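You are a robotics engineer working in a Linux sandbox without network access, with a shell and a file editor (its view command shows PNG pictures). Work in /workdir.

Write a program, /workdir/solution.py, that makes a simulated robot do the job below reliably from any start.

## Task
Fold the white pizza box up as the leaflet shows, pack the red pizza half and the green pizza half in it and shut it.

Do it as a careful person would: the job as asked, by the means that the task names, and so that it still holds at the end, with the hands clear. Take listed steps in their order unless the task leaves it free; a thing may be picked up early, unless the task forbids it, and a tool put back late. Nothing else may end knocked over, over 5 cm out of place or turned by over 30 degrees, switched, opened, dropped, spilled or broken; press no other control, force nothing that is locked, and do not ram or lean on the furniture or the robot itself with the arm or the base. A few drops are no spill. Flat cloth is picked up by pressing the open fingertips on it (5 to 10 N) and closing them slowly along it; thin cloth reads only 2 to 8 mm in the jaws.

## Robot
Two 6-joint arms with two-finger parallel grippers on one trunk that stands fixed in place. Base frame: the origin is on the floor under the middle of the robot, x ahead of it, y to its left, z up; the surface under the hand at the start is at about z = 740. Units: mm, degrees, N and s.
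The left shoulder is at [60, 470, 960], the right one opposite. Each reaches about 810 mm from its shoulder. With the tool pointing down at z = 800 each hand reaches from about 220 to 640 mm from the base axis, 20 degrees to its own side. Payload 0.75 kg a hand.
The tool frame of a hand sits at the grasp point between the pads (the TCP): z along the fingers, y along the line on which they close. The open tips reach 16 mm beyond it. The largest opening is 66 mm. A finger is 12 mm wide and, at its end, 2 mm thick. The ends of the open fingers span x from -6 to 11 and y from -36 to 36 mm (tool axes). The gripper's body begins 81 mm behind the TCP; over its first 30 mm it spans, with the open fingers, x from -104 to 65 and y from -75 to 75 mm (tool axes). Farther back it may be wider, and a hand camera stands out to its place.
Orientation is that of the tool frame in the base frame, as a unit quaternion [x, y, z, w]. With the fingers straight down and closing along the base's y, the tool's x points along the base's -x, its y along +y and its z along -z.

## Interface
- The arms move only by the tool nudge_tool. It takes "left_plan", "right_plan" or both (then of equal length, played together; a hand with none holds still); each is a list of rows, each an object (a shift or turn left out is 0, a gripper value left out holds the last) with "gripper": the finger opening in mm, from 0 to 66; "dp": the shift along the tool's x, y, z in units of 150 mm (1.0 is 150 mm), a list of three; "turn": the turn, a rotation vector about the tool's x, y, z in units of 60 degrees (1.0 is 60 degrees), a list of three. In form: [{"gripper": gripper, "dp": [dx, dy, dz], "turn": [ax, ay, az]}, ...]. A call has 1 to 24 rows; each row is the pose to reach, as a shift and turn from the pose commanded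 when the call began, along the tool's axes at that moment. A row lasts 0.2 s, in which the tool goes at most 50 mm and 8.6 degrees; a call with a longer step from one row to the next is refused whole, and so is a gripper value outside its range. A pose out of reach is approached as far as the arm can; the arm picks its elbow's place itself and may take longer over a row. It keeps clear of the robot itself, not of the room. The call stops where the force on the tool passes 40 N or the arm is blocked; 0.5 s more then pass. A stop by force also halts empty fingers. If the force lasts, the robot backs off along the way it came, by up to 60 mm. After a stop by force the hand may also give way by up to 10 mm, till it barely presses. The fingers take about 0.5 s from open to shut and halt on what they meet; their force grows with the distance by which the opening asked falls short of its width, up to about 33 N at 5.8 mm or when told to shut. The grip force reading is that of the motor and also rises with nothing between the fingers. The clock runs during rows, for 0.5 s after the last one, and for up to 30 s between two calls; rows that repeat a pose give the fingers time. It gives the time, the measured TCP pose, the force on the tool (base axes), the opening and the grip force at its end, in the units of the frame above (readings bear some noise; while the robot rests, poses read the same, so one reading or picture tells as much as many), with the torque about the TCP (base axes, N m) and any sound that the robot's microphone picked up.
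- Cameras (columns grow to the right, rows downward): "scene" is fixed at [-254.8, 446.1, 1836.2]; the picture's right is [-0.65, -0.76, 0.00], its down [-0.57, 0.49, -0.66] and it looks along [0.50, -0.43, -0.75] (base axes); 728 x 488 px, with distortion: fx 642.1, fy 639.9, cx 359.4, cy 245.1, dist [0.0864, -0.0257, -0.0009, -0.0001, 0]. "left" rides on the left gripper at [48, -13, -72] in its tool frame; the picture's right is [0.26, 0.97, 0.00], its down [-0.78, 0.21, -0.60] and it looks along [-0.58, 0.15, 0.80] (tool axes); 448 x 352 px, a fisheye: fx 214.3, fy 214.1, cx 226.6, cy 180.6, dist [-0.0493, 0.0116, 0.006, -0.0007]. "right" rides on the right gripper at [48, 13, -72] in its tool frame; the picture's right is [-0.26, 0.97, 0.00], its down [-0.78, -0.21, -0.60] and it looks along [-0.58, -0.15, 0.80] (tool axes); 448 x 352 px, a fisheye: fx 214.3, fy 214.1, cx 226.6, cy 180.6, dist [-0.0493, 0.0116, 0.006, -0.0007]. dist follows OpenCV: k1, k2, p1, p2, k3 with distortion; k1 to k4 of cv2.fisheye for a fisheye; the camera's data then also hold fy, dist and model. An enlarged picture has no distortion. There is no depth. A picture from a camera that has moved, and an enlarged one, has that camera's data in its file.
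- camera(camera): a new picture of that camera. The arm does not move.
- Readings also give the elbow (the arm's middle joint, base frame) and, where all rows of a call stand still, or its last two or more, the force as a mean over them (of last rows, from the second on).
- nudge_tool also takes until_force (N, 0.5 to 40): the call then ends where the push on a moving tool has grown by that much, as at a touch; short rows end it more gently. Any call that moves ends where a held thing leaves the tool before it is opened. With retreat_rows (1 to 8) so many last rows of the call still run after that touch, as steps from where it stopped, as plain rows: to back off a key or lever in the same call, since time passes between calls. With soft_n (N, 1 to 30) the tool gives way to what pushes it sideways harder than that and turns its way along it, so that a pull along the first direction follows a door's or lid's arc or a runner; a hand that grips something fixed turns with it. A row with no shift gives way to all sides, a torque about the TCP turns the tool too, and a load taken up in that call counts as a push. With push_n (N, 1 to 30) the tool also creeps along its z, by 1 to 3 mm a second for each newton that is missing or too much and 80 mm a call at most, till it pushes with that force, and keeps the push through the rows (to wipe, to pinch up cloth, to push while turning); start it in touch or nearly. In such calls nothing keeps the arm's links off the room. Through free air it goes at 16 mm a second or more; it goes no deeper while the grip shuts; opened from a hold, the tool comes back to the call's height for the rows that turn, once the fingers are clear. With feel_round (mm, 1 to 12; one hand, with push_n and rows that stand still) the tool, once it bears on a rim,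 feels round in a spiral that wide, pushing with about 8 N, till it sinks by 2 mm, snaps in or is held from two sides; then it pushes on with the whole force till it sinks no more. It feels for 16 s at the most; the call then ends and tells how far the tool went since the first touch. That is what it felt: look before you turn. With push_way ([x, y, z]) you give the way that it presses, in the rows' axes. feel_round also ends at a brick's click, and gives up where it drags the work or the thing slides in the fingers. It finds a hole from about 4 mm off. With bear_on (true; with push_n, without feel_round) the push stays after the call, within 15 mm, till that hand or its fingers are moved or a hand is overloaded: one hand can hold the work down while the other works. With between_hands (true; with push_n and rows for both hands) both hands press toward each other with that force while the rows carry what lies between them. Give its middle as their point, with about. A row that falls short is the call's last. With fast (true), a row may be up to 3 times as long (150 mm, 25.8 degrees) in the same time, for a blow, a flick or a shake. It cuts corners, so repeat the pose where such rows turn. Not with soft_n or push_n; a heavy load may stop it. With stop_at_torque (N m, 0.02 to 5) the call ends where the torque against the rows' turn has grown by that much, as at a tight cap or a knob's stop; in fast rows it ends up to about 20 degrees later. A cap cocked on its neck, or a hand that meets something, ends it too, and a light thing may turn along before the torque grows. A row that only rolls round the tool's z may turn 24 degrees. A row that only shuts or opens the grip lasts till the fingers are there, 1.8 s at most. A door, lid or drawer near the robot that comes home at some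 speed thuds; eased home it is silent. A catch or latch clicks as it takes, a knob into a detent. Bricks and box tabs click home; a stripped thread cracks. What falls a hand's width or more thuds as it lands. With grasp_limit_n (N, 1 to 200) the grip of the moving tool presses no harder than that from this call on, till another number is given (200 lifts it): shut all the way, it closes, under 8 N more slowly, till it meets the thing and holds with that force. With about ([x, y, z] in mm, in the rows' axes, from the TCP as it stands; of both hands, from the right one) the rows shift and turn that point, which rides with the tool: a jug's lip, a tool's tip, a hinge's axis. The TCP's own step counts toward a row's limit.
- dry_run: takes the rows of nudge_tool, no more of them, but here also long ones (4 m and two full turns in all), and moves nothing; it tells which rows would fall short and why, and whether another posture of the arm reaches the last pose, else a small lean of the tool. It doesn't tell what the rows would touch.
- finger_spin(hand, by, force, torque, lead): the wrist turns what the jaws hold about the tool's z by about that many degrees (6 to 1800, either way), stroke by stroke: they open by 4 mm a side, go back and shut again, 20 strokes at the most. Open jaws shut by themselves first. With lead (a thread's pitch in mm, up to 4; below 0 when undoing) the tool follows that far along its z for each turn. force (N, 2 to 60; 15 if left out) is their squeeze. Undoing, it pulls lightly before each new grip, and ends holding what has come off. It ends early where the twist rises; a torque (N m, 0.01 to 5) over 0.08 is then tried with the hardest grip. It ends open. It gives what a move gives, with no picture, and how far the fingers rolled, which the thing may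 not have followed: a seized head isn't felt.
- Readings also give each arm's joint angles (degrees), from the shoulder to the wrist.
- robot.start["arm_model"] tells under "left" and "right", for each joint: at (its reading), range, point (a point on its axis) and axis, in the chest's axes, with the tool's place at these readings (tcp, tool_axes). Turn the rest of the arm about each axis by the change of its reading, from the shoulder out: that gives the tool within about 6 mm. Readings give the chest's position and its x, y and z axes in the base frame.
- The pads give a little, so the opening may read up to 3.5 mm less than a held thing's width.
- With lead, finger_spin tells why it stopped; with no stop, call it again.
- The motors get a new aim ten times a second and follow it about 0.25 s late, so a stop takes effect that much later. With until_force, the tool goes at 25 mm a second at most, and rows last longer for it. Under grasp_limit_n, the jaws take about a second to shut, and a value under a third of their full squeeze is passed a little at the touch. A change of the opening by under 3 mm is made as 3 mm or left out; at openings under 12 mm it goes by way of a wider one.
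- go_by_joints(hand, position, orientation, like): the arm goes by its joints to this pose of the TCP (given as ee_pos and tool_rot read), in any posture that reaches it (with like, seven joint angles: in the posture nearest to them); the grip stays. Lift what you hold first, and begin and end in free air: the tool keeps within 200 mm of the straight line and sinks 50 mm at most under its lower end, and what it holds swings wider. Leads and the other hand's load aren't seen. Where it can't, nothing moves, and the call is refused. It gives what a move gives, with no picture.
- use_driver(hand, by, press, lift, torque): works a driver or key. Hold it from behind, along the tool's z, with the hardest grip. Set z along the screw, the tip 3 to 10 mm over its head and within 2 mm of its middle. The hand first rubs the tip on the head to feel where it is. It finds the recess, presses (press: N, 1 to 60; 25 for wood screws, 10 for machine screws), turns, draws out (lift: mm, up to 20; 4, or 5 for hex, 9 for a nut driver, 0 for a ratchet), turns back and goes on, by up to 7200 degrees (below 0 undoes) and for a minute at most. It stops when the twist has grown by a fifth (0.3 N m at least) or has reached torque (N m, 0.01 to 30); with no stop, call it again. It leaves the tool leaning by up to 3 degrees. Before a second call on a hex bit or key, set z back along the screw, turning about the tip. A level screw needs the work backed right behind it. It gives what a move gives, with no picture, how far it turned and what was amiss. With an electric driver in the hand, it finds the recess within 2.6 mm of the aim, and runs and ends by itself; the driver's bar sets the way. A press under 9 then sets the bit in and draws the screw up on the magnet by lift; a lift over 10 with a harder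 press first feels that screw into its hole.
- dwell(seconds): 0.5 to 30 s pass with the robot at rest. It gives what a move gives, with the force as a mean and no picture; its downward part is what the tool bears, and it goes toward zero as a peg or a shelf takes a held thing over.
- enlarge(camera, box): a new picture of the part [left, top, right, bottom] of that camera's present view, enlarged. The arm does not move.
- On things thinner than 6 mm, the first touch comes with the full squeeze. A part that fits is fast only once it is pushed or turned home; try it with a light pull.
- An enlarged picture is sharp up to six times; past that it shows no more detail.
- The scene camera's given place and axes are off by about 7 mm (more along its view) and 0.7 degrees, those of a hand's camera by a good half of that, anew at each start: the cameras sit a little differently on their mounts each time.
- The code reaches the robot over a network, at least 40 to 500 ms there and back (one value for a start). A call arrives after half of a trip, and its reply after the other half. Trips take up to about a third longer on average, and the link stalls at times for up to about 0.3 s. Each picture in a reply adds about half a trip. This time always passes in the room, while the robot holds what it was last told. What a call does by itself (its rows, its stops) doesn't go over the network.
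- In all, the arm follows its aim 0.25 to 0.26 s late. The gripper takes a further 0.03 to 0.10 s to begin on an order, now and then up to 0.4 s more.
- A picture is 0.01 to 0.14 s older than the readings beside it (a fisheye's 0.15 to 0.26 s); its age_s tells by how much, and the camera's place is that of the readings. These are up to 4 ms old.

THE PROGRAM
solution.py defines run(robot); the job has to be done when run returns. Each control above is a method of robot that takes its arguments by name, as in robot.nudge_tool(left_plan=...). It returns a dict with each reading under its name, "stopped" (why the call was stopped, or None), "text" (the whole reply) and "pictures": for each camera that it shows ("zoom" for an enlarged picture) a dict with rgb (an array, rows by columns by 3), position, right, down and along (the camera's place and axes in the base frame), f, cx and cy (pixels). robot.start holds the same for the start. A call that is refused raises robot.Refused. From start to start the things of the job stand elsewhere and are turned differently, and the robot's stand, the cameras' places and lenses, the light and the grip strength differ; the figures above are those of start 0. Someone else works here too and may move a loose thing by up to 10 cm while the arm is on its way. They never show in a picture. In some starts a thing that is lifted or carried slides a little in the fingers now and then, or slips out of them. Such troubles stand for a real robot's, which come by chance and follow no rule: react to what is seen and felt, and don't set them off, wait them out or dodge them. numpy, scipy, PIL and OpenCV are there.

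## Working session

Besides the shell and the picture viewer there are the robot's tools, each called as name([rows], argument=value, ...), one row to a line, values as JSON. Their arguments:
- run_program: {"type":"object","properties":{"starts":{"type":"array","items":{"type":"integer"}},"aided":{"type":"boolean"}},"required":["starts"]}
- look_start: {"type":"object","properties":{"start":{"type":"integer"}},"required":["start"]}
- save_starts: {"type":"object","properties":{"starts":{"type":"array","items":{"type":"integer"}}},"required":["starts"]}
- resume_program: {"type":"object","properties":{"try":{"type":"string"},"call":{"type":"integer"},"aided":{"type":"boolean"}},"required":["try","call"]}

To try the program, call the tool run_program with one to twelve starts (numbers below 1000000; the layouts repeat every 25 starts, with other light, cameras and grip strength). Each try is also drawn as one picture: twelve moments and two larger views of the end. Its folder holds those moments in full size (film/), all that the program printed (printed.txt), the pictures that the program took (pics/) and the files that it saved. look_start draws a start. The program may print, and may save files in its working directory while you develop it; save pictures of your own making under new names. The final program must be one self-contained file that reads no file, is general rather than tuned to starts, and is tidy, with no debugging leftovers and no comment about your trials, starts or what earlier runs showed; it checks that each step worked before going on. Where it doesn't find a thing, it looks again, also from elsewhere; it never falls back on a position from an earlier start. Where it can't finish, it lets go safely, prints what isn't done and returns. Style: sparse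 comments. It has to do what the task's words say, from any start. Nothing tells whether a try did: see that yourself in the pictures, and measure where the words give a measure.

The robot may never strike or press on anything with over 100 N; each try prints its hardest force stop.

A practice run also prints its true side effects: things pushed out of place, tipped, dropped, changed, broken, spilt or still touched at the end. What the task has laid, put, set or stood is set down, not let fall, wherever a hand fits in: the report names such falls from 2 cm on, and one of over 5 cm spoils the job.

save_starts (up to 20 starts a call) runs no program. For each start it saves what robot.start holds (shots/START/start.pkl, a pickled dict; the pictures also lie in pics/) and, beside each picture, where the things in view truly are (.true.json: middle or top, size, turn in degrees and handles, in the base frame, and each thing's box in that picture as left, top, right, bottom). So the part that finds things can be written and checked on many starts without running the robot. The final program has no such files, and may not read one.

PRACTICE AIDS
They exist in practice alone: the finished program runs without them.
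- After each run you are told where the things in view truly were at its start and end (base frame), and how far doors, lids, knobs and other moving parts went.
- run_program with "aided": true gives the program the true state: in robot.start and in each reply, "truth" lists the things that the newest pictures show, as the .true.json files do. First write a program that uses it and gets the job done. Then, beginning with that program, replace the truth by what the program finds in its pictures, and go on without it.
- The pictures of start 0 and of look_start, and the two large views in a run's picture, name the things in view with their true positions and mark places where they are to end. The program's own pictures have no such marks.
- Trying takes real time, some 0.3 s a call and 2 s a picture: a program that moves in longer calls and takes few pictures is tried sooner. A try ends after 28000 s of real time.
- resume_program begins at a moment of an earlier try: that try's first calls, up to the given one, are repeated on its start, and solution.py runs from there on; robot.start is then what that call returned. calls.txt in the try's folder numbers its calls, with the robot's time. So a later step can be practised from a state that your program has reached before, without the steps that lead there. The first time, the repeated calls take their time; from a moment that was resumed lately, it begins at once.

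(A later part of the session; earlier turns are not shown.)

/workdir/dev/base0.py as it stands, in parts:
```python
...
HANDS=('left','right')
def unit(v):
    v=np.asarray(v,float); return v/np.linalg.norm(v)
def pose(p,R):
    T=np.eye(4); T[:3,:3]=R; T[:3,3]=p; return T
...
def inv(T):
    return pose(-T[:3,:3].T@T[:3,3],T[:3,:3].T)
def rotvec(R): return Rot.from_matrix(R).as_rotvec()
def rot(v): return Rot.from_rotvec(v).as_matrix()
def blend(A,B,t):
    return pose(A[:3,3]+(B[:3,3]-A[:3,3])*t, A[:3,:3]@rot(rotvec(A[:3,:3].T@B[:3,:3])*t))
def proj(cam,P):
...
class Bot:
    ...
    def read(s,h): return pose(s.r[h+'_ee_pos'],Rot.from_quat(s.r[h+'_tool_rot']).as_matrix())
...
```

```bash
cd /workdir; cat > dev/model.py <<'EOF'
# ---------------------------------------------------------------- the box
# Box frame: origin on the table under the middle of the base, +Y to the front wall, +X to the left side.
CARD = 3.0


def mirrored(points):
    return [(-x, y) for x, y in points[::-1]]


def whole(half):
    return half + mirrored(half)


def blank_panels():
    """Name -> (parent, point on the crease, way from the crease into the panel, outline when flat)."""
    panels = {
        'base': (None, (0, 0), (0, 0), whole([(76.5, -69), (76.5, 69)])),
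        'front': ('base', (0, 69), (0, 1), whole([(76.5, 69), (77.8, 75), (77.8, 114)])),
        'top': ('front', (0, 114), (0, 1), whole([(73.5, 114), (73.5, 121)])),
        'inner': ('top', (0, 121), (0, 1), whole([(73.5, 121), (70.6, 164.3), (59, 164.3), (57, 167.3),
                                                  (26, 167.3), (24, 164.3)])),
        'back': ('base', (0, -69), (0, -1), whole([(76.5, -114), (76.5, -69)])),
        'lid': ('back', (0, -114), (0, -1), whole([(72.5, -242), (72.5, -114)])),
        'flap': ('lid', (0, -242), (0, -1), whole([(55.7, -278.7), (67, -242)])),
    }
    pairs = {
        'side': ('base', (76.5, 0), (1, 0), [(76.5, -66), (121.2, -66), (121.2, 66), (76.5, 66)]),
        'fear': ('side', (0, 66), (0, 1), [(79.6, 66), (119.5, 66), (119.5, 105), (109.5, 125), (79.6, 125)]),
        'bear': ('side', (0, -66), (0, -1), [(79.6, -117.6), (109.5, -117.6), (119.5, -98), (119.5, -66), (79.6, -66)]),
        'wing': ('lid', (72.2, 0), (1, 0), [(72.2, -235.3), (108.9, -221), (108.9, -160.6), (101.5, -146.5),
                                            (93.5, -134.5), (86.5, -126.5), (79, -122), (72.2, -120.8)]),
    }
    for name, (parent, (x, y), (u, v), outline) in pairs.items():
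        paired = parent == 'side'
        panels[name + 'L'] = (parent + 'L' * paired, (x, y), (u, v), outline)
        panels[name + 'R'] = (parent + 'R' * paired, (-x, y), (-u, v), mirrored(outline))
    return panels


PANELS = blank_panels()
NAMES = list(PANELS)
HINGES = NAMES[1:]
SLOTS = [[(x, 61), (x, 65.6), (x + 36, 65.6), (x + 36, 61)] for x in (-59.5, 23.5)]


def panel_poses(angles):
    """Each panel's map from the flat blank's middle plane to the box frame."""
    poses = {'base': pose([0, 0, CARD / 2], np.eye(3))}
    for name in HINGES:
        parent, (x, y), (u, v), _ = PANELS[name]
        R = rot(np.array([v, -u, 0.0]) * np.radians(angles.get(name, 0.0)))
        poses[name] = poses[parent] @ pose(np.array([x, y, 0.0]) - R @ [x, y, 0.0], R)
    return poses


def within(outline, xy):
    inside = np.zeros(len(xy), bool)
    for (x0, y0), (x1, y1) in zip(outline, outline[1:] + outline[:1]):
        if y0 != y1:
            inside ^= ((y0 > xy[:, 1]) != (y1 > xy[:, 1])) & (xy[:, 0] < x0 + (xy[:, 1] - y0) * (x1 - x0) / (y1 - y0))
    return inside


def edge_samples(spacing=4.0):
    """Points along all outlines: panel, place, outward normal and whether the edge is a crease."""
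    rows = []
    for k, name in enumerate(NAMES):
        for outline in [PANELS[name][3]] + (SLOTS if name == 'base' else []):
            for a, b in zip(outline, outline[1:] + outline[:1]):
                a, b = np.array(a, float), np.array(b, float)
                n = int(round(np.linalg.norm(b - a) / spacing))
                out = unit([b[1] - a[1], a[0] - b[0]])
                rows += [(k, *(a + (b - a) * (i + .5) / n), *out) for i in range(n)]
    rows = np.array(rows)
    beyond = rows[:, 1:3] + .8 * rows[:, 3:5]
    crease = np.any([within(PANELS[n][3], beyond) & (rows[:, 0] != k) for k, n in enumerate(NAMES)], axis=0)
    flat = np.zeros((len(rows), 1))
    return rows[:, 0].astype(int), np.hstack([rows[:, 1:3], flat]), np.hstack([rows[:, 3:5], flat]), crease


EDGE_PANEL, EDGE_AT, EDGE_OUT, EDGE_CREASE = edge_samples()
EOF
cat > dev/cal1.py <<'EOF'
import sys
exec(open('/workdir/dev/base0.py').read()); exec(open('/workdir/dev/model.py').read())
from scipy.ndimage import map_coordinates
def campose(cam): return pose(cam['position'],Rot.from_matrix(np.array([cam['right'],cam['down'],cam['along']]).T).as_matrix())
def withpose(cam,T): return dict(cam,position=T[:3,3],right=T[:3,0],down=T[:3,1],along=T[:3,2])
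def delta(x): return pose(x[:3],rot(np.radians(x[3:6])))
def fitflat(cam,B,at=EDGE_AT):
    rgb=cam['rgb'].astype(np.float32); W=np.log(rgb[...,2]+12); W=cv2.GaussianBlur(W,(0,0),.7)
    dark=(rgb.max(2)<0.30*np.percentile(rgb.max(2),85))|((rgb[...,0]<1.15*rgb[...,2]+3)&(rgb.max(2)<.55*np.percentile(rgb.max(2),85)))
    dark=cv2.dilate(cv2.morphologyEx(dark.astype(np.uint8),cv2.MORPH_OPEN,np.ones((7,7))),np.ones((7,7)))
    k=~EDGE_CREASE; P=(at[k]+[0,0,3])@B[:3,:3].T+B[:3,3]; O=EDGE_OUT[k]@B[:3,:3].T; Tn=np.cross([0,0,1],O)
    C=campose(cam); H,Wd=W.shape
    def geo(C):
        c=withpose(cam,C); uv=proj(c,P); t=proj(c,P+Tn*.5)-uv; t/=np.linalg.norm(t,axis=1)[:,None]
        n=np.stack([t[:,1],-t[:,0]],1); n*=np.sign(((proj(c,P+O*.5)-uv)*n).sum(1))[:,None]
        ok=(uv[:,0]>4)&(uv[:,0]<Wd-5)&(uv[:,1]>4)&(uv[:,1]<H-5)&((P-C[:3,3])@C[:3,2]>20)
        return uv,n,ok
    S=lambda im,q: map_coordinates(im,[q[...,1],q[...,0]],order=1,mode='nearest')
    best=None; Wb=cv2.GaussianBlur(W,(0,0),2)
    for rz in (-5,0,5):
      for rx in np.arange(-7,7.1,1):
        for ry in np.arange(-7,7.1,1):
            C2=C@delta([0,0,0,rx,ry,rz]); uv,n,ok=geo(C2); ok&=S(dark,uv)==0
            sc=np.clip(S(Wb,uv-3*n)-S(Wb,uv+3*n),0,.7)[ok].sum()
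            if best is None or sc>best[0]: best=(sc,C2)
    C=best[1]
    for rg in (10,8,6,4,3,2,2):
        uv,n,ok=geo(C); s=np.arange(-rg-1,rg+1.1,.5)
        q=uv[:,None]+s[None,:,None]*n[:,None]; prof=S(np.exp(W),q); g=(prof[:,:-2]-prof[:,2:])/prof.max(1)[:,None]; s=s[1:-1]
        j=np.argmax(g*np.exp(-(s/rg)**2*.7),1).clip(1,len(s)-2); i=np.arange(len(j))
        a,b_,c=g[i,j-1],g[i,j],g[i,j+1]; d=s[j]+.5*np.clip(.5*(a-c)/(a-2*b_+c-1e-9),-1,1)
        ok&=(b_>.07)&(S(dark,uv+d[:,None]*n)==0)
        J=np.stack([((proj(withpose(cam,C@delta(np.eye(6)[m]*.05)),P)-uv)*n).sum(1)/.05 for m in range(6)],1)
        x=np.zeros(6)
        for it in range(5):
            w=ok/(1+((d-J@x)/(rg*.2))**2)
            Hs=J.T@(J*w[:,None])+np.eye(6)*.01; x=np.linalg.solve(Hs,J.T@(w*d))
        C=C@delta(x)
    res=d-J@x
    return C,np.sqrt(np.diag(np.linalg.inv(Hs)))*.4,ok,res,geo(C)[0]
if __name__=='__main__':
  for run in sys.argv[1:]:
    D=pickle.load(open(f'runs/{run}/cal.pkl','rb'))
    t=[x for x in D['truth'] if x['name']=='white pizza box'][0]
    B=pose([*t['centre'][:2],740],rot([0,0,np.radians(t['yaw']-180)])); ims=[]
    for e in D['log']:
        cam=e['pic']; C,sd,ok,res,uv=fitflat(cam,B); e['C']=C; e['sd']=sd; e['res']=res; e['ok']=ok
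        h=e['hand']; T=pose(e['read'][h+'_ee_pos'],Rot.from_quat(e['read'][h+'_tool_rot']).as_matrix())
        Tt=C@inv(campose(cam))@T; e['T']=T; e['Tt']=Tt
        print(h[0],'dp',Tt[:3,3]-T[:3,3],'dr',np.degrees(rotvec(Tt[:3,:3]@T[:3,:3].T)),'tool',np.degrees(rotvec(T[:3,:3].T@Tt[:3,:3])),'n',ok.sum(),'rms %.2f'%np.median(abs(res[ok])),'sd %.1f'%sd[:3].max(),'cmd',T[:3,3]-e['cmd'][:3,3])
        im=cv2.resize(cam['rgb'][...,::-1],None,fx=1,fy=1)
        for p,o in zip(uv,ok):
            if abs(p).max()<2000: cv2.circle(im,tuple(int(round(v*16)) for v in p),14,(0,255,0) if o else (0,0,255),-1,cv2.LINE_AA,4)
        ims.append(im)
    pickle.dump(D,open(f'runs/{run}/cal2.pkl','wb'))
    cv2.imwrite('tmp/a.png',np.vstack([np.hstack(ims[k*11:k*11+4]) for k in range(4)]))
EOF
time python3 dev/cal1.py 005_start11
```

```text
l dp [11.8  2.8  2.8] dr [-0.8 -1.5  1.5] tool [ 0.5 -2.2  0.1] n 313 rms 0.18 sd 0.3 cmd [ 2.2 -0.7  2.6]
l dp [10.1 -0.5  4. ] dr [-1.4 -1.4  1.1] tool [ 0.4 -2.2  0.3] n 348 rms 0.18 sd 0.3 cmd [-0.4  0.6  2.6]
l dp [ 1.4 -4.7  3.8] dr [-2.6 -0.2 -0.1] tool [ 0.  -2.5  0.7] n 352 rms 0.18 sd 0.4 cmd [1.3 0.8 0.1]
l dp [ 2.4 -1.3  1.2] dr [-1.2  0.5 -0.3] tool [ 0.9 -0.9 -0. ] n 347 rms 0.16 sd 0.3 cmd [ 2.  -0.5  5. ]
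l dp [ 6.4 -2.8  4.2] dr [-2.1 -1.3  0.6] tool [ 0.5 -2.3  0.9] n 373 rms 0.22 sd 0.4 cmd [ 2.5 -3.1  4.2]
l dp [ 1.7 -2.2  2.3] dr [-1.2  0.1  0.1] tool [-0.1 -1.1 -0.4] n 332 rms 0.16 sd 0.4 cmd [ 3.   1.2 -3.6]
l dp [-0.5 -4.4  3.1] dr [-2.5  0.5 -0.4] tool [ 0.1 -2.4  0.9] n 283 rms 0.20 sd 0.3 cmd [-2.5  0.2  1.1]
l dp [ 2.3 -2.8  1.1] dr [-2.1  0.9 -0.5] tool [ 1.5 -1.6  0.7] n 266 rms 0.14 sd 0.2 cmd [ 3.3 -0.2  3.9]
l dp [ 3.2 -3.1  8.9] dr [-2.3 -1.4  0.8] tool [-1.7 -2.2  0.7] n 272 rms 0.19 sd 0.3 cmd [ 1.7 -2.7 -1.7]
l dp [ 7.9 -1.5  3.6] dr [-2.1 -1.3  0.7] tool [ 0.9 -2.2  0.8] n 317 rms 0.23 sd 0.3 cmd [ 2.1 -0.5  4.5]
l dp [5.4 3.6 1. ] dr [0.  0.5 0.3] tool [ 0.1  0.5 -0.4] n 325 rms 0.20 sd 0.3 cmd [ 0.9  3.8 -0.2]
l dp [5.5 0.2 1.2] dr [-1.9  0.5 -0.4] tool [1.8 0.1 0.9] n 353 rms 0.18 sd 0.2 cmd [-1.9  0.  -0. ]
l dp [7.9 4.4 1.1] dr [0.2 0.1 0.2] tool [-0.2 -0.  -0.2] n 294 rms 0.18 sd 0.3 cmd [ 3.8 -1.4 -0.7]
l dp [10.7  0.7  4.2] dr [-1.1 -1.5  1.4] tool [-0.2 -2.3  0. ] n 302 rms 0.16 sd 0.2 cmd [ 5.2 -5.8  7.9]
l dp [6.3 0.8 1.5] dr [-2.  -0.3 -0.3] tool [ 1.8 -0.4  0.8] n 333 rms 0.19 sd 0.3 cmd [5.  0.8 2.6]
l dp [7.5 3.8 0.8] dr [-1.  -0.4  0.4] tool [ 1.1 -0.1 -0.1] n 304 rms 0.17 sd 0.2 cmd [ 7.4 -1.4  7. ]
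l dp [8.3 5.4 1.2] dr [ 0.2 -0.1  1. ] tool [-0.7 -0.4 -0.7] n 308 rms 0.18 sd 0.2 cmd [ 6.  -0.5  0.3]
l dp [9.3 3.4 0.6] dr [-1.  -0.7  0.7] tool [ 1.3 -0.5  0. ] n 369 rms 0.18 sd 0.3 cmd [ 0.4 -2.1  5.2]
l dp [ 4.3 -3.5  2.5] dr [-2.5  0.  -0.1] tool [ 1.3 -1.9  0.9] n 334 rms 0.19 sd 0.2 cmd [ 3.1 -0.4  3.5]
l dp [ 2.  -2.2  3.2] dr [-2.8  0.3 -0.7] tool [ 1.  -2.1  1.7] n 312 rms 0.20 sd 0.4 cmd [ 5.8 -2.1  2.4]
l dp [4.9 2.4 0.5] dr [-2.2  0.7 -0.9] tool [1.8 0.8 1.6] n 349 rms 0.15 sd 0.3 cmd [ 6.2 -0.2 -7.7]
l dp [5.9 2.5 1.1] dr [-1.8  0.1 -0.2] tool [1.6 0.6 0.7] n 282 rms 0.13 sd 0.2 cmd [ 5.9 -1.7  1.3]
r dp [ 3.1  4.8 -3.2] dr [ 1.  -1.1 -1.7] tool [ 1.2 -1.3  1.4] n 329 rms 0.17 sd 0.2 cmd [ 2.5 -3.9  1.8]
r dp [-2.1 -4.9 -7.9] dr [-1.   0.1 -1.8] tool [ 1.1 -1.   1.4] n 368 rms 0.14 sd 0.2 cmd [-0.6  3.9  0.7]
r dp [ 2.4 -0.3 -5.6] dr [-0.1 -0.8 -2. ] tool [ 1.1 -1.3  1.3] n 330 rms 0.16 sd 0.2 cmd [-0.5 -2.2  3.4]
r dp [-1.3 -2.3 -3.7] dr [ 0.5 -0.7 -2.1] tool [-0.5 -1.8  1.2] n 421 rms 0.17 sd 0.3 cmd [2.4 0.4 1.2]
r dp [ 3.9 -0.8 -5.6] dr [-0.4 -0.4 -1.9] tool [ 1.4 -0.4  1.3] n 423 rms 0.15 sd 0.3 cmd [-4.   0.9  1.6]
r dp [0.5 2.7 0.5] dr [ 2.3 -0.5 -0.9] tool [-1.  -1.8  1.4] n 384 rms 0.19 sd 0.2 cmd [-1.  -2.9  0.9]
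r dp [ 2.9  3.7 -1.8] dr [ 1.5 -0.9 -1.5] tool [ 0.4 -1.8  1.4] n 303 rms 0.20 sd 0.2 cmd [ 2.3 -2.7  5.1]
r dp [ 4.7  0.9 -4.7] dr [-0.7 -0.1 -1.8] tool [1.2 0.6 1.4] n 447 rms 0.15 sd 0.3 cmd [-1.2  2.1 -0.6]
r dp [0.2 7.9 1.9] dr [ 2.4  0.2 -0.3] tool [-0.1 -2.1  1.3] n 377 rms 0.16 sd 0.3 cmd [ 0.9 -5.3  1.5]
r dp [ 2.   1.  -4.5] dr [ 0.3 -1.2 -2. ] tool [ 0.9 -1.6  1.4] n 322 rms 0.15 sd 0.3 cmd [-3.7  2.3  2.1]
r dp [-0.6 -2.4 -8.1] dr [-1.  -0.1 -1.9] tool [ 1.2 -1.1  1.3] n 393 rms 0.18 sd 0.2 cmd [0.6 2.6 5.7]
r dp [ 1.  -0.9 -6.4] dr [-0.4 -0.8 -2. ] tool [ 1.  -1.4  1.3] n 338 rms 0.18 sd 0.2 cmd [-1.1 -2.7  3. ]
r dp [ 1.9 -0.3 -6. ] dr [-0.4 -0.9 -2.1] tool [ 1.2 -1.4  1.4] n 373 rms 0.18 sd 0.3 cmd [ 0.2  2.1 -1.3]
r dp [ 3.5  0.4 -5.2] dr [-0.1 -0.9 -2. ] tool [ 1.2 -1.1  1.4] n 423 rms 0.17 sd 0.3 cmd [-0.2  2.6 -1.1]
r dp [ 1.8 -1.1 -6.5] dr [-0.4 -0.7 -2. ] tool [ 1.  -1.3  1.4] n 351 rms 0.20 sd 0.2 cmd [-1.4  0.  -1.4]
r dp [ 2.1 -3.6 -6. ] dr [-0.6 -0.1 -1.9] tool [ 1.4 -0.5  1.3] n 413 rms 0.19 sd 0.2 cmd [ 0.   4.5 -0.8]
r dp [0.9 5.5 2.3] dr [ 2.4  0.2 -0.6] tool [-0.4 -2.   1.3] n 403 rms 0.16 sd 0.2 cmd [ 1.4 -3.4  1.7]
r dp [3.8 6.  0.1] dr [ 0.8 -0.7 -1.7] tool [ 1.5 -0.1  1.3] n 321 rms 0.14 sd 0.2 cmd [-3.7 -1.   3.4]
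r dp [ 2.   7.4 -4.1] dr [-0.  -1.  -1.9] tool [1.5 0.3 1.4] n 261 rms 0.13 sd 0.2 cmd [-0.6  1.8  3.9]
r dp [2.2 1.6 0.9] dr [ 2.2 -0.5 -1.1] tool [-0.6 -2.   1.4] n 419 rms 0.16 sd 0.2 cmd [2.2 2.  1. ]
r dp [ 4.  -0.1 -4.6] dr [ 0.2 -0.6 -2. ] tool [ 1.  -1.1  1.4] n 386 rms 0.21 sd 0.3 cmd [-5.   1.5  1.9]
r dp [ 2.5 -4.3 -3.1] dr [-0.3 -0.4 -1.4] tool [ 1.2 -0.3  0.8] n 413 rms 0.19 sd 0.2 cmd [3.6 2.1 5.1]
real	0m9.800s
user	0m9.512s
sys	0m0.207s
```

View /workdir/tmp/a.png

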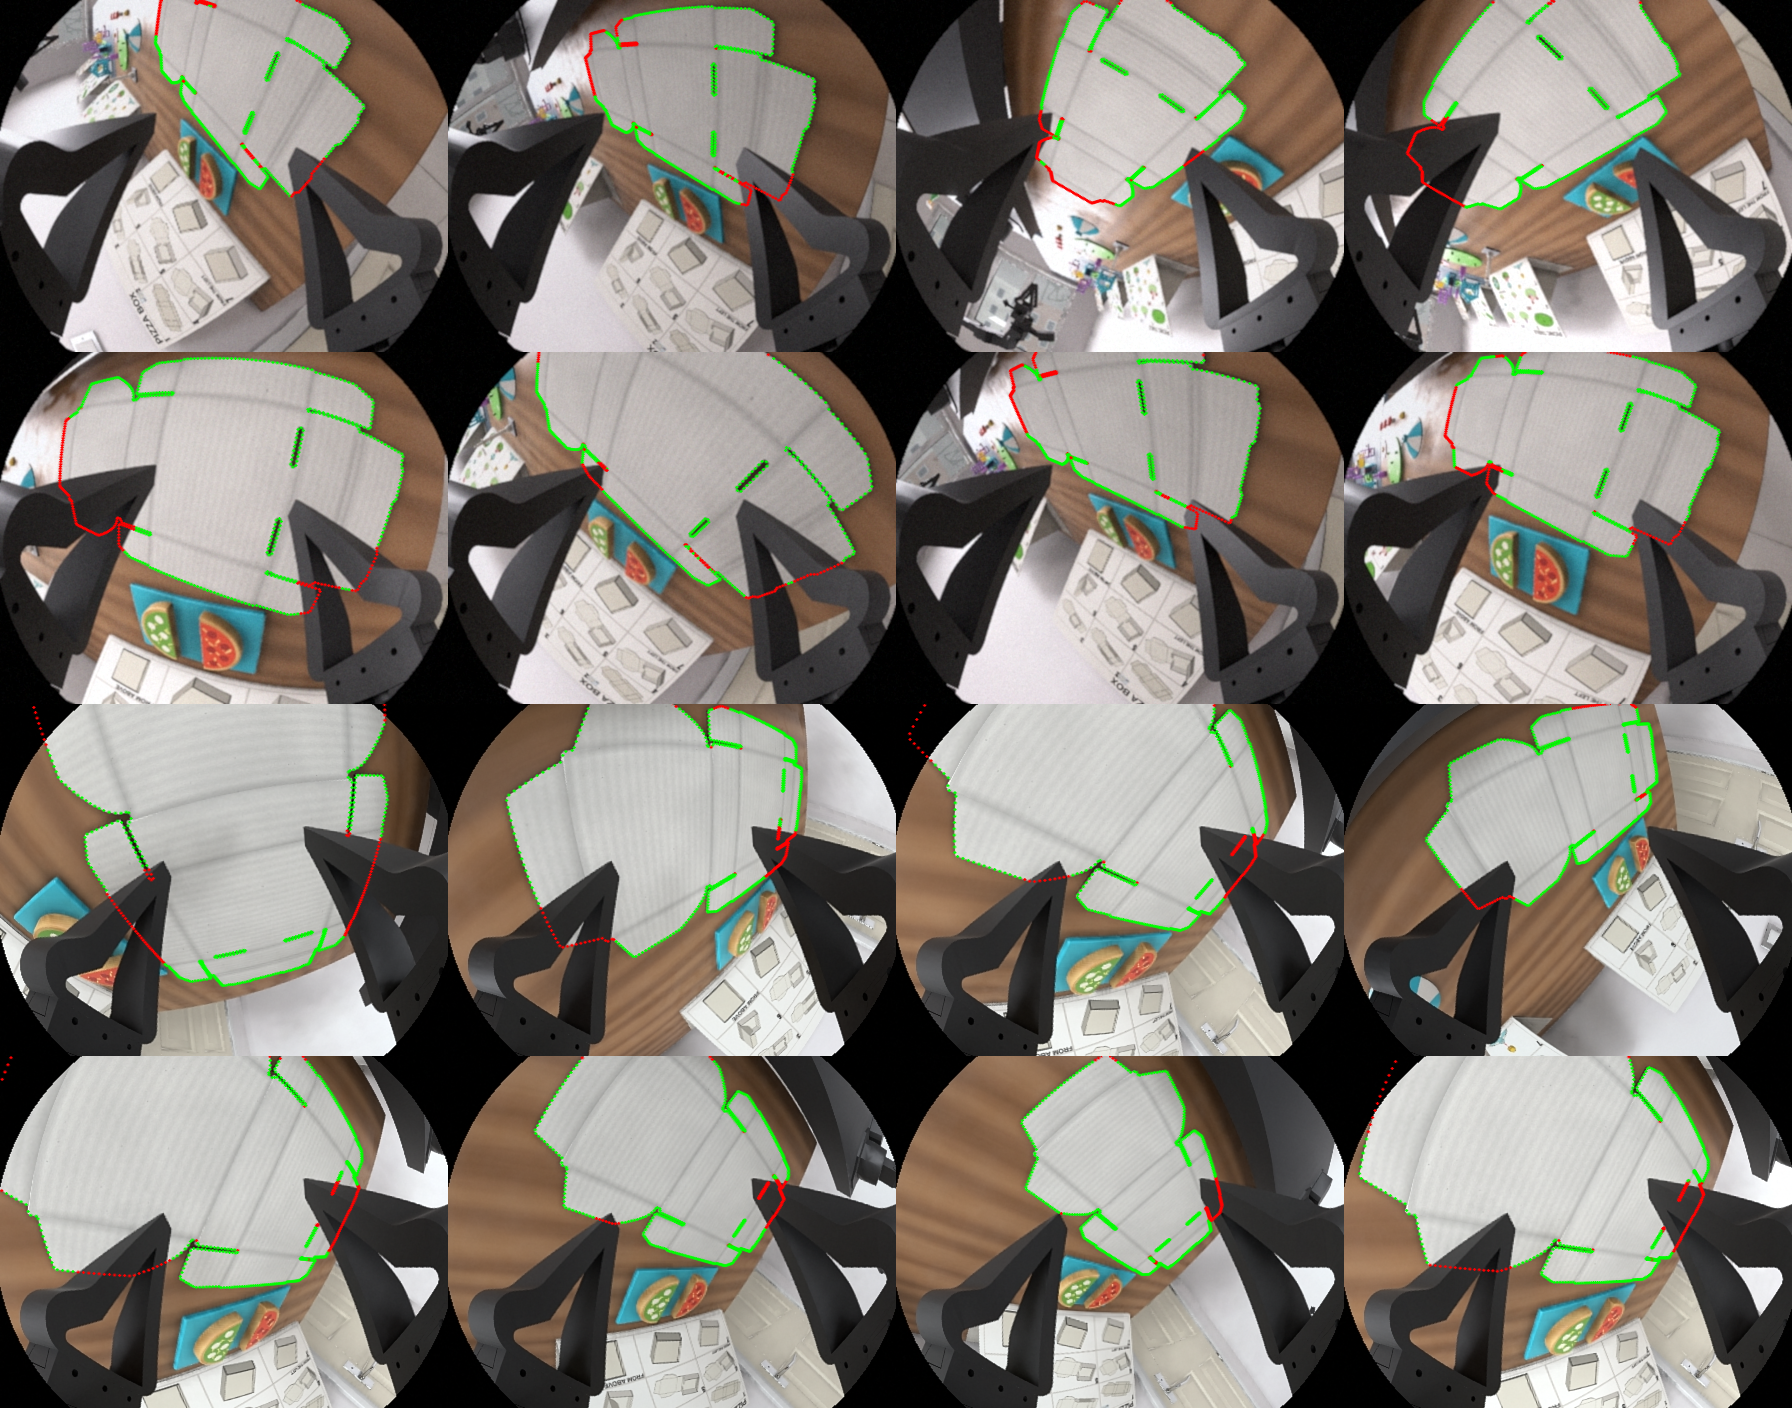

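```bash
cd /workdir; python3 dev/cal1.py 005_start17 | awk '{print $1,$(NF-10),$(NF-9),$(NF-8),$(NF-7),$(NF-6),$(NF-5)}' | head -3; cat > dev/cal2.py <<'EOF'
import sys
exec(open('/workdir/dev/base0.py').read())
from scipy.optimize import least_squares
def fk(q,h):
    s=1 if h=='left' else -1; q=np.radians(q); R=np.eye(3); p=np.array([60,470.*s,960]); ax=[];pt=[]
    for a,axis,link in zip(q,([0,0,-s],[0,1,0],[0,1,0],[-s,0,0],[0,1,0],[-s,0,0]),([0,0,0],[60,0,300],[0,0,0],[0,0,300],[0,0,0],[0,0,0])):
        pass
    chain=[([0,0,-s],[0,0,0]),([0,1,0],[60,0,300]),([0,1,0],[0,0,300]),([0,0,-s],[0,0,0]),([0,1,0],[0,0,0]),([0,0,-s],[0,0,199.8])]
    for a,(axis,link) in zip(q,chain):
        ax.append(R@axis); pt.append(p); R=R@rot(np.array(axis,float)*a); p=p+R@link
    return pose(p,R),np.array(ax),np.array(pt)
def jac(T,ax,pt): return np.vstack([np.cross(ax,T[:3,3]-pt).T*np.pi/180,ax.T])
def grav(T,ax,pt):
    ms=[(.8,1,pt[1]*.4+pt[2]*.6),(.7,2,pt[2]*.45+pt[4]*.55),(.2,4,pt[4]+T[:3,2]*40),(.6,5,T[:3,3]+T[:3,:3]@[-12,0,-105])]
    return np.array([sum(np.dot(ax[j],np.cross(c-pt[j],[0,0,-9.81*m]))/1000 for m,k,c in ms if k>=j) for j in range(6)])
if __name__=='__main__':
  np.set_printoptions(precision=2)
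  for run in sys.argv[1:]:
    D=pickle.load(open(f'runs/{run}/cal2.pkl','rb'))
    for h in HANDS:
        L=[e for e in D['log'] if e['hand']==h]; prev=None
        for e in L:
            q=np.delete(e['read'][h+'_joint angles'],2); T,ax,pt=fk(q,h); e['J']=jac(T,ax,pt); e['g']=grav(T,ax,pt); e['q']=q
            e['err']=np.r_[e['Tt'][:3,3]-e['T'][:3,3],np.degrees(rotvec(e['Tt'][:3,:3]@e['T'][:3,:3].T))]
            e['fkerr']=np.r_[e['T'][:3,3]-T[:3,3],np.degrees(rotvec(e['T'][:3,:3]@T[:3,:3].T))]
        print('fk',np.mean([e['fkerr'] for e in L],0),np.std([e['fkerr'] for e in L],0))
        def design(e,kind):
            R=e['T'][:3,:3]; Z=np.zeros((3,3)); c=[e['J'],np.block([[R,Z],[Z,R*.15]])]
            if 'g' in kind: c.append(e['J']*e['g'])
            if 's' in kind: c.append(e['J']*np.tanh(e['g']/.05))
            if 'w' in kind: c.append(np.eye(6)[:,[0,1,5]]*[.3,.3,.1])
            if 'h' in kind: c+= [e['J']*np.sin(np.radians(e['q']))*.5,e['J']*np.cos(np.radians(e['q']))*.5]
            return np.hstack(c)
        w=np.array([1,1,1,4,4,4.])
        for kind in ('','w','gw','sw','gsw','gswh'):
            A=np.vstack([design(e,kind)*w[:,None] for e in L]); y=np.concatenate([e['err']*w for e in L])
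            x=np.linalg.solve(A.T@A+np.eye(A.shape[1])*.03,A.T@y); r=((y-A@x).reshape(-1,6)/w)
            print(h,kind,'res',r.std(0), x if kind in ('gsw',) else '')
EOF
python3 dev/cal2.py 005_start11 005_start17
```

```text
l 5.8] n 388 rms 0.20 sd
l 5.8] n 350 rms 0.22 sd
l n 423 rms 0.17 sd 0.4
fk [-0.18  0.16  0.31 -0.03 -0.02  0.05] [0.34 0.22 0.23 0.07 0.09 0.06]
left  res [0.64 0.55 0.6  0.13 0.17 0.18] 
left w res [0.51 0.35 0.41 0.11 0.13 0.18] 
left gw res [0.46 0.35 0.43 0.12 0.12 0.15] 
left sw res [0.5  0.33 0.4  0.12 0.13 0.15] 
left gsw res [0.49 0.32 0.44 0.1  0.12 0.15] [-0.96 -0.23  0.2   2.08  0.26 -1.9  -5.18  1.73  2.68 -3.02 -1.88  0.34  0.    0.03 -0.18  0.48  0.4  -0.24  0.   -0.23  0.2  -0.18  0.03  0.02 -8.94  5.6  -3.01]
left gswh res [0.44 0.28 0.44 0.07 0.1  0.07] 
fk [-0.29 -0.28  0.16  0.01  0.01 -0.05] [0.31 0.16 0.3  0.06 0.07 0.07]
right  res [0.48 0.72 0.58 0.14 0.16 0.13] 
right w res [0.32 0.27 0.2  0.09 0.1  0.1 ] 
right gw res [0.33 0.29 0.17 0.09 0.1  0.1 ] 
right sw res [0.34 0.27 0.21 0.09 0.09 0.1 ] 
right gsw res [0.34 0.3  0.17 0.09 0.09 0.09] [  0.52  -0.09   0.09  -0.45  -1.78   1.83   0.51  -5.02   2.31  -2.31  -1.45   0.28   0.     0.02  -0.05  -0.19   0.12   0.21   0.    -0.09   0.09   0.13  -0.     0.04 -11.06  -2.16  -2.83]
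right gswh res [0.34 0.25 0.17 0.09 0.1  0.07] 
fk [-0.12  0.34  0.2  -0.01 -0.02  0.06] [0.3  0.26 0.32 0.06 0.08 0.06]
left  res [1.23 1.29 0.75 0.1  0.17 0.26] 
left w res [1.25 1.03 0.63 0.08 0.15 0.26] 
left gw res [1.26 1.   0.55 0.11 0.15 0.24] 
left sw res [1.25 1.01 0.62 0.1  0.16 0.25] 
left gsw res [1.24 0.99 0.55 0.11 0.15 0.25] [ 0.69  0.13 -0.02 -2.71  0.68 -3.34  0.57 -4.74 -2.78 -0.74 -2.26  0.51  0.   -0.01 -0.01 -1.12 -0.04 -0.46  0.    0.13 -0.02  0.09  0.1  -0.06  9.73  2.37  0.58]
left gswh res [1.1  0.79 0.59 0.11 0.13 0.2 ] 
fk [-0.33 -0.15  0.27  0.03 -0.03 -0.05] [0.29 0.28 0.24 0.05 0.06 0.07]
right  res [1.33 0.78 0.34 0.31 0.2  0.13] 
right w res [0.44 0.32 0.17 0.08 0.07 0.08] 
right gw res [0.44 0.31 0.18 0.07 0.07 0.09] 
right sw res [0.44 0.32 0.17 0.07 0.06 0.08] 
right gsw res [0.44 0.32 0.18 0.07 0.06 0.08] [-1.05  0.12 -0.16  0.55  0.47 -0.13 -1.69  2.04  6.67 -3.38 -1.06 -0.02  0.   -0.01 -0.05 -0.07 -0.2  -0.08  0.    0.12 -0.16  0.1   0.    0.13 -7.17 17.35 -6.76]
right gswh res [0.37 0.3  0.25 0.07 0.08 0.05] 
```

```bash
cd /workdir; cat > dev/cal3.py <<'EOF'
import sys
sys.argv=sys.argv[:1]
exec(open('/workdir/dev/cal2.py').read())
def ik(T,q,h):
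    q=np.array(q,float)
    for i in range(30):
        F,ax,pt=fk(q,h); e=np.r_[T[:3,3]-F[:3,3],np.degrees(rotvec(T[:3,:3]@F[:3,:3].T))]
        q+=np.clip(np.linalg.solve(jac(F,ax,pt),e),-10,10)
    return q
np.set_printoptions(precision=2)
for run in ('005_start11',):
    D=pickle.load(open(f'runs/{run}/cal2.pkl','rb'))
    for h in ('left',):
        L=[e for e in D['log'] if e['hand']==h]
        for a,e in zip(L,L[1:]):
            q=np.delete(e['read'][h+'_joint angles'],2); qr=ik(e['T'],q,h); qc=ik(e['cmd'],q,h)
            mid=blend(a['cmd'],e['cmd'],.5); mid[2,3]+=25
            dq=qc-ik(blend(mid,e['cmd'],.7),q,h)
            print('err',qr-qc,'dq',dq.round(1),'F',e['read'][h+'_force'])
EOF
python3 dev/cal3.py; cat > dev/cal4.py <<'EOF'
import sys
sys.argv=sys.argv[:1]
exec(open('/workdir/dev/cal2.py').read())
ims=[]
for i in range(25):
    d=pickle.load(open(f'shots/{i}/start.pkl','rb'))
    for h in HANDS:
        cam=d['pictures'][h]; T=pose(d[h+'_ee_pos'],Rot.from_quat(d[h+'_tool_rot']).as_matrix())
        C=inv(T)@pose(cam['position'],np.array([cam['right'],cam['down'],cam['along']]).T)
        if i<4: print(h,C[:3,3],cam['f'],cam['fy'],cam['cx'],cam['cy'],cam['dist'])
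        if i<6:
            im=cv2.resize((255*(cam['rgb'][90:210,110:350,::-1]/255)**.7).astype(np.uint8),None,fx=2,fy=2,interpolation=cv2.INTER_CUBIC)
            for s in (-1,1):
                for x in (-5.5,5.5):
                    uv=(proj(cam,T[:3,:3]@[x,33*s,16]+T[:3,3])-[110,90]+.5)*2-.5
                    cv2.circle(im,tuple(int(v) for v in uv),2,(0,255,0),-1)
            ims.append(im)
cv2.imwrite('tmp/a.png',np.vstack([np.hstack(ims[k*4:k*4+4]) for k in range(3)]))
EOF
python3 dev/cal4.py
```

```text
err [-0.09 -0.5   0.08 -0.34  0.22  1.1 ] dq [ 0.5  1.6 -1.1 -1.3  0.  -2.2] F [-5.3, 2.7, 2.2]
err [-0.19  0.06 -0.12  0.01  0.06  0.56] dq [ 1.5  2.4 -4.9 -4.9  2.8 -3.6] F [-8.3, 4.8, -0.4]
err [-0.23 -0.42 -0.31  0.23  0.16 -0.48] dq [ 3.   0.9  0.8 -5.5 -2.1  9. ] F [1.3, -0.2, 3.0]
err [ 0.2  -0.14 -0.67  0.28  0.11 -0.05] dq [-4.6  2.6  0.   4.1  4.  -3.1] F [-0.1, -0.9, 3.9]
err [-0.45  0.8  -0.49  0.15  0.35 -0.65] dq [  5.    0.2   2.9 -10.3  -7.6   5. ] F [5.4, -5.5, -1.2]
err [ 0.19 -0.61  0.91 -0.07 -0.39  0.07] dq [ -1.    7.8 -11.2   0.6   8.1  -0.7] F [-9.9, 7.4, -0.2]
err [-0.28 -0.41 -0.06  0.09 -0.3  -0.55] dq [ 1.1  1.   0.5 -1.1 -1.4  5.8] F [1.3, -1.1, 3.3]
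err [ 0.18  0.64 -0.58  0.3  -0.02  0.29] dq [ -4.8   0.5   1.2   5.9   3.3 -11.7] F [6.6, -2.6, -1.0]
err [-0.1  -0.38 -0.31  0.08  0.21 -0.35] dq [ 0.5  1.5  0.5  1.1 -0.7  7.8] F [0.7, 0.2, 3.9]
err [-0.33 -0.39  0.68 -0.23 -0.29 -0.04] dq [  7.1   2.3  -1.1 -15.6   3.7  19.1] F [-1.3, 6.9, 2.0]
err [ 0.13 -0.16  0.31  0.02 -0.03  0.34] dq [-2.5  5.8 -7.1  4.5  6.3 -0.8] F [-8.0, 7.7, 1.9]
err [ -0.86   0.59  -1.82 -37.5    2.24  36.34] dq [  3.3  -0.1   5.6  52.1 -11.  -47.7] F [4.2, -4.6, -3.5]
err [ 0.24 -0.26 -2.15 -3.76  0.66  4.51] dq [-4.3  1.6 -0.2 -2.5  4.9 -6.1] F [-0.4, -1.7, 3.5]
err [-0.45  1.31 -2.78 -0.67  2.85  0.37] dq [ 0.4  4.3 -7.5 -2.5  6.2  7.2] F [-7.4, 4.7, -1.0]
err [-0.69  0.22 -2.27 -2.34  2.34  2.03] dq [ 0.5  1.1  3.5  5.9 -5.1 -2.3] F [0.6, 0.1, 3.4]
err [ -1.13   0.57  -1.91  15.28   1.89 -16.62] dq [  3.8   0.3   1.3 -38.   -1.9  34.4] F [5.0, -6.2, -2.1]
err [ 0.11 -0.22 -1.69 -4.25  1.41  4.52] dq [-3.7  3.1 -0.4  4.7  5.3 -1. ] F [-5.3, 2.4, 2.3]
err [-0.35  1.11 -2.49  0.07  2.74  0.31] dq [ 1.4  2.6 -5.  -5.5  3.  -6.9] F [-6.4, 5.7, 0.7]
err [-0.11  3.33 -6.55  0.08  4.41  1.15] dq [ 0.   3.  -5.2  0.1  3.  -1.4] F [-2.1, 1.6, 1.8]
err [-0.4   3.7  -5.14 -0.05  3.6   0.18] dq [ 0.5  0.3  1.6 -0.  -1.9 10.5] F [12.2, -8.8, -1.4]
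err [-0.31  1.46 -3.11 -0.67  2.42  0.97] dq [ 0.1  0.9  2.6  2.2 -4.5 -0.8] F [-0.3, 0.1, 1.4]
left [ 48.1  -12.25 -71.65] 214.3 214.1 226.6 180.6 [-0.05  0.01  0.01 -0.  ]
right [ 47.47  14.01 -71.72] 214.3 214.1 226.6 180.6 [-0.05  0.01  0.01 -0.  ]
left [ 48.45 -11.97 -71.76] 214.3 214.1 226.6 180.6 [-0.05  0.01  0.01 -0.  ]
right [ 47.8   14.12 -71.49] 214.3 214.1 226.6 180.6 [-0.05  0.01  0.01 -0.  ]
left [ 48.08 -11.7  -71.66] 214.3 214.1 226.6 180.6 [-0.05  0.01  0.01 -0.  ]
right [ 47.9   13.76 -71.69] 214.3 214.1 226.6 180.6 [-0.05  0.01  0.01 -0.  ]
left [ 48.19 -11.91 -71.65] 214.3 214.1 226.6 180.6 [-0.05  0.01  0.01 -0.  ]
right [ 47.62  13.93 -71.57] 214.3 214.1 226.6 180.6 [-0.05  0.01  0.01 -0.  ]
```

View /workdir/tmp/a.png

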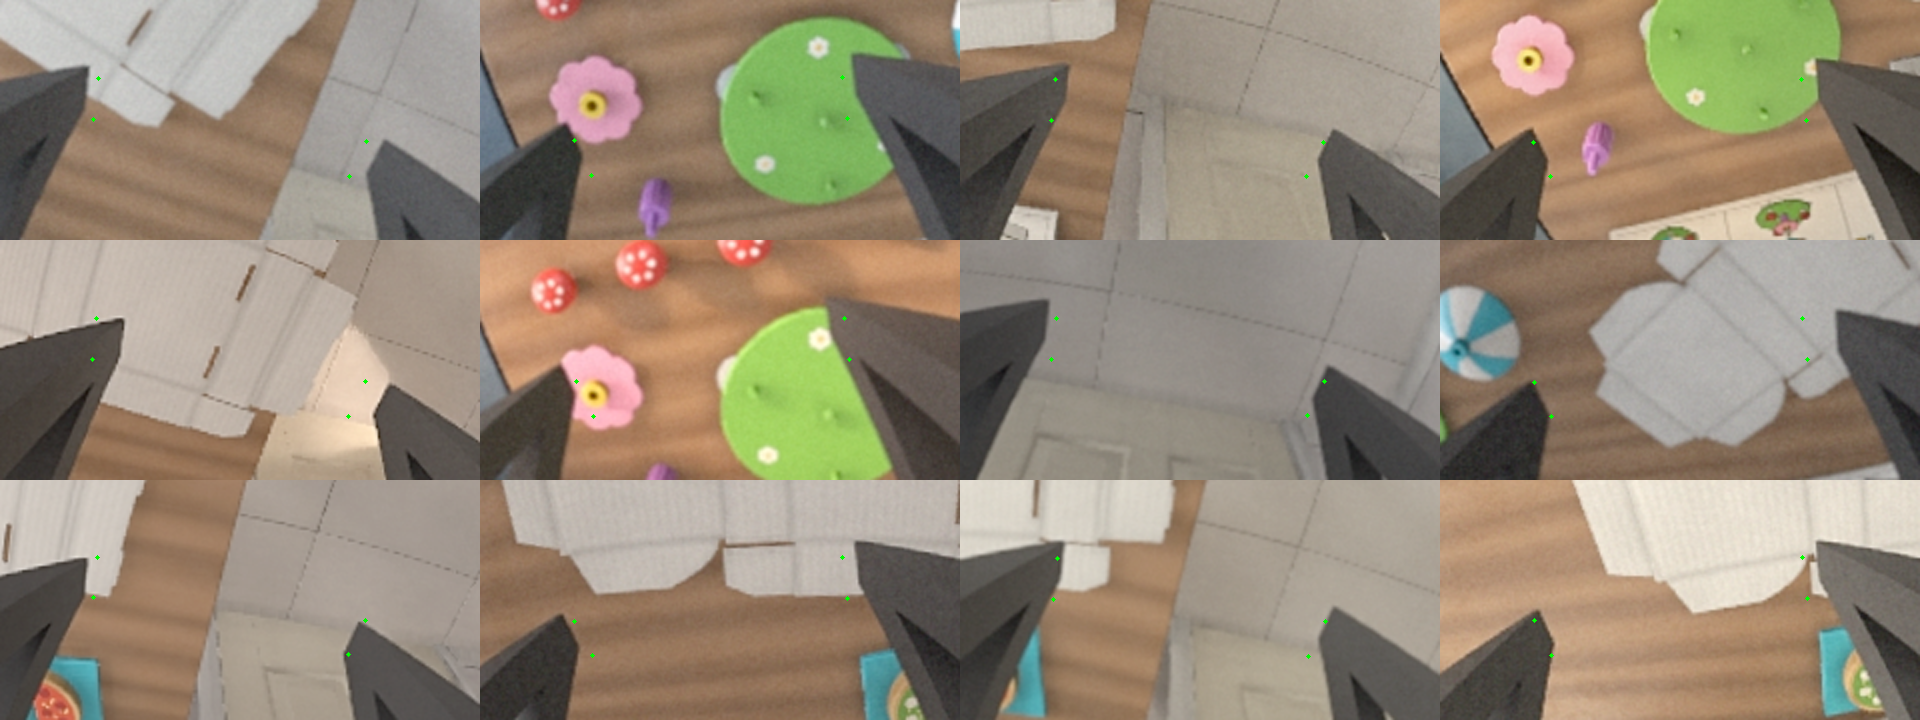

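```bash
cd /workdir; cat > dev/fing.py <<'EOF'
exec(open('/workdir/dev/base0.py').read())
from scipy.ndimage import map_coordinates
from scipy.optimize import least_squares
def withpose(cam,T): return dict(cam,position=T[:3,3],right=T[:3,0],down=T[:3,1],along=T[:3,2])
def campose(cam): return pose(cam['position'],Rot.from_matrix(np.array([cam['right'],cam['down'],cam['along']]).T).as_matrix())
def delta(x): return pose(x[:3],rot(np.radians(x[3:6])))
S=lambda im,q: map_coordinates(im,[q[...,1],q[...,0]],order=1,mode='nearest')
def pts(m,w):
    zt,xa,xb,y0,th,sa,sb,si,so=m; P=[];Q=[];O=[]
    for s in (-1,1):
        for a,b,n,o in (([xa,y0,zt],[xb,y0,zt],8,[0,-1,1]),([xa,y0,zt],[xa-sa*35,y0+si*35,zt-35],14,[-1,-1,0]),([xb,y0+th,zt],[xb+sb*30,y0+th+so*30,zt-30],14,[1,1,.3])):
            a,b=np.array(a),np.array(b)
            for t in np.linspace(.12,.88,n):
                p=a+(b-a)*t+[0,w/2,0]; P.append(p*[1,s,1]); Q.append(unit(b-a)*[1,s,1]); O.append(np.array(o)*[1,s,1])
    return np.array(P),np.array(Q),np.array(O,float)
def geo(cam,M,m,w):
    P,Q,O=pts(m,w); c=withpose(cam,M); uv=proj(c,P); t=proj(c,P+Q*.3)-uv; t/=np.linalg.norm(t,axis=1)[:,None]
    n=np.stack([t[:,1],-t[:,0]],1); n*=np.sign(((proj(c,P+O*.3)-uv)*n).sum(1))[:,None]
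    return uv,n
data=[]
for i in range(25):
    d=pickle.load(open(f'shots/{i}/start.pkl','rb'))
    for h in HANDS:
        cam=d['pictures'][h]; T=pose(d[h+'_ee_pos'],Rot.from_quat(d[h+'_tool_rot']).as_matrix())
        data.append(dict(i=i,h=h,cam=cam,M=inv(T)@campose(cam),w=66.,W=cv2.GaussianBlur(cam['rgb'].max(2).astype(np.float32),(0,0),.6),x=np.zeros(6)))
m=np.array([16,-3,8,0,1.5,.33,.33,.1,.42])
for e in data:
    Wb=np.log(cv2.GaussianBlur(e['W'],(0,0),1.5)+10); best=None
    for z in (-6,-3,0,3,6):
        uv,n=geo(e['cam'],e['M']@delta([0,0,z,0,0,0]),m,66)
        g=np.stack(np.meshgrid(np.arange(-24,25,2),np.arange(-24,25,2)),-1).reshape(-1,1,2)
        sc=np.clip(S(Wb,uv+g+3*n)-S(Wb,uv+g-3*n),-.3,.5).sum(1); k=np.argmax(sc)
        if best is None or sc[k]>best[0]: best=(sc[k],[-g[k,0,0]*.47,-g[k,0,1]*.47,z,0,0,0])
    e['x']=np.array(best[1],float)
pr=np.array([1/3,1/3,1/3,1/.25,1/.25,1/.25])
for rg in (7,5,4,3,2,2):
    for e in data:
        uv,n=geo(e['cam'],e['M']@delta(e['x']),m,66); s=np.arange(-rg-1,rg+1.1,.25)
        prof=S(e['W'],uv[:,None]+s[None,:,None]*n[:,None]); g=(prof[:,4:]-prof[:,:-4]); s=s[2:-2]
        j=np.argmax(g*np.exp(-(s/rg)**2*.5),1); e['uv']=uv+s[j][:,None]*n; e['n']=n; e['ok']=g[np.arange(len(j)),j]>8
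    def res(e,x,m): return ((geo(e['cam'],e['M']@delta(x),m,66)[0]-e['uv'])*e['n']).sum(1)
    for it in range(2):
        N=9+6*len(data); H=np.zeros((N,N)); bb=np.zeros(N)
        for k,e in enumerate(data):
            r=res(e,e['x'],m); w=e['ok']/(1+(r/(rg*.25))**2)
            J=np.stack([(res(e,e['x'],m+np.eye(9)[j]*1e-3)-r)/1e-3 for j in range(9)]+[(res(e,e['x']+np.eye(6)[j]*1e-3,m)-r)/1e-3 for j in range(6)],1)
            ix=np.r_[0:9,9+6*k:15+6*k]; H[np.ix_(ix,ix)]+=J.T@(J*w[:,None]); bb[ix]-=J.T@(w*r)
            H[ix[9:],ix[9:]]+=pr**2; bb[ix[9:]]-=pr**2*e['x']; e['r']=r
        H[range(9),range(9)]+=np.array([.1,.1,.1,.1,1,30,30,30,30]); dx=np.linalg.solve(H,bb); m=m+dx[:9]
        for k,e in enumerate(data): e['x']=e['x']+dx[9+6*k:15+6*k]
    print(np.round(m,3).tolist(),np.median([np.median(abs(e['r'])) for e in data]))
np.set_printoptions(precision=2)
X=np.array([e['x'] for e in data]); print(X.mean(0),X.std(0),abs(X).max(0))
for e in data:
    if e['i'] in (11,17): print(e['i'],e['h'],e['M'][:3,:3]@e['x'][:3],e['M'][:3,:3]@e['x'][3:])
ims=[]
for e in data[:12]:
    im=cv2.resize((255*(e['cam']['rgb'][90:250,110:350,::-1]/255)**.7).astype(np.uint8),None,fx=2,fy=2,interpolation=cv2.INTER_CUBIC)
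    for uv in geo(e['cam'],e['M']@delta(e['x']),m,66)[0]: cv2.circle(im,tuple(int(round(v)) for v in (uv-[110,90]+.5)*2-.5),1,(0,255,0),-1)
    ims.append(im)
cv2.imwrite('tmp/a.png',np.vstack([np.hstack(ims[k*3:k*3+3]) for k in range(2)]))
EOF
time python3 dev/fing.py
```

```text
[6.143, 3.869, 12.805, -3.688, 2.159, 0.351, 0.21, 0.096, 0.491] 0.26970132645768885
[1.48, 6.99, 14.973, -5.641, 2.261, 0.359, 0.204, 0.099, 0.432] 0.18769653859079227
[-0.221, 7.983, 15.762, -6.285, 2.182, 0.362, 0.203, 0.1, 0.431] 0.19725584794776432
[-0.704, 8.267, 16.006, -6.464, 2.126, 0.361, 0.201, 0.099, 0.432] 0.2093876539582281
[-0.808, 8.329, 16.064, -6.503, 2.094, 0.362, 0.201, 0.1, 0.433] 0.2136185928614527
[-0.882, 8.366, 16.118, -6.53, 2.028, 0.362, 0.2, 0.1, 0.434] 0.22719470496615268
[-0.99  0.56  0.42 -0.01  0.    0.01] [3.33 1.82 4.64 0.05 0.05 0.19] [ 7.89  5.58 10.67  0.11  0.1   0.56]
11 left [-3.78  3.35  0.54] [-0.07 -0.1  -0.07]
11 right [ 0.34 -7.23  2.26] [-0.11 -0.    0.29]
17 left [ 1.35 -1.26 -3.23] [-0.12 -0.05  0.18]
17 right [-1.05 -1.65  5.34] [-0.22  0.01  0.23]
real	0m10.222s
user	0m9.798s
sys	0m0.182s
```

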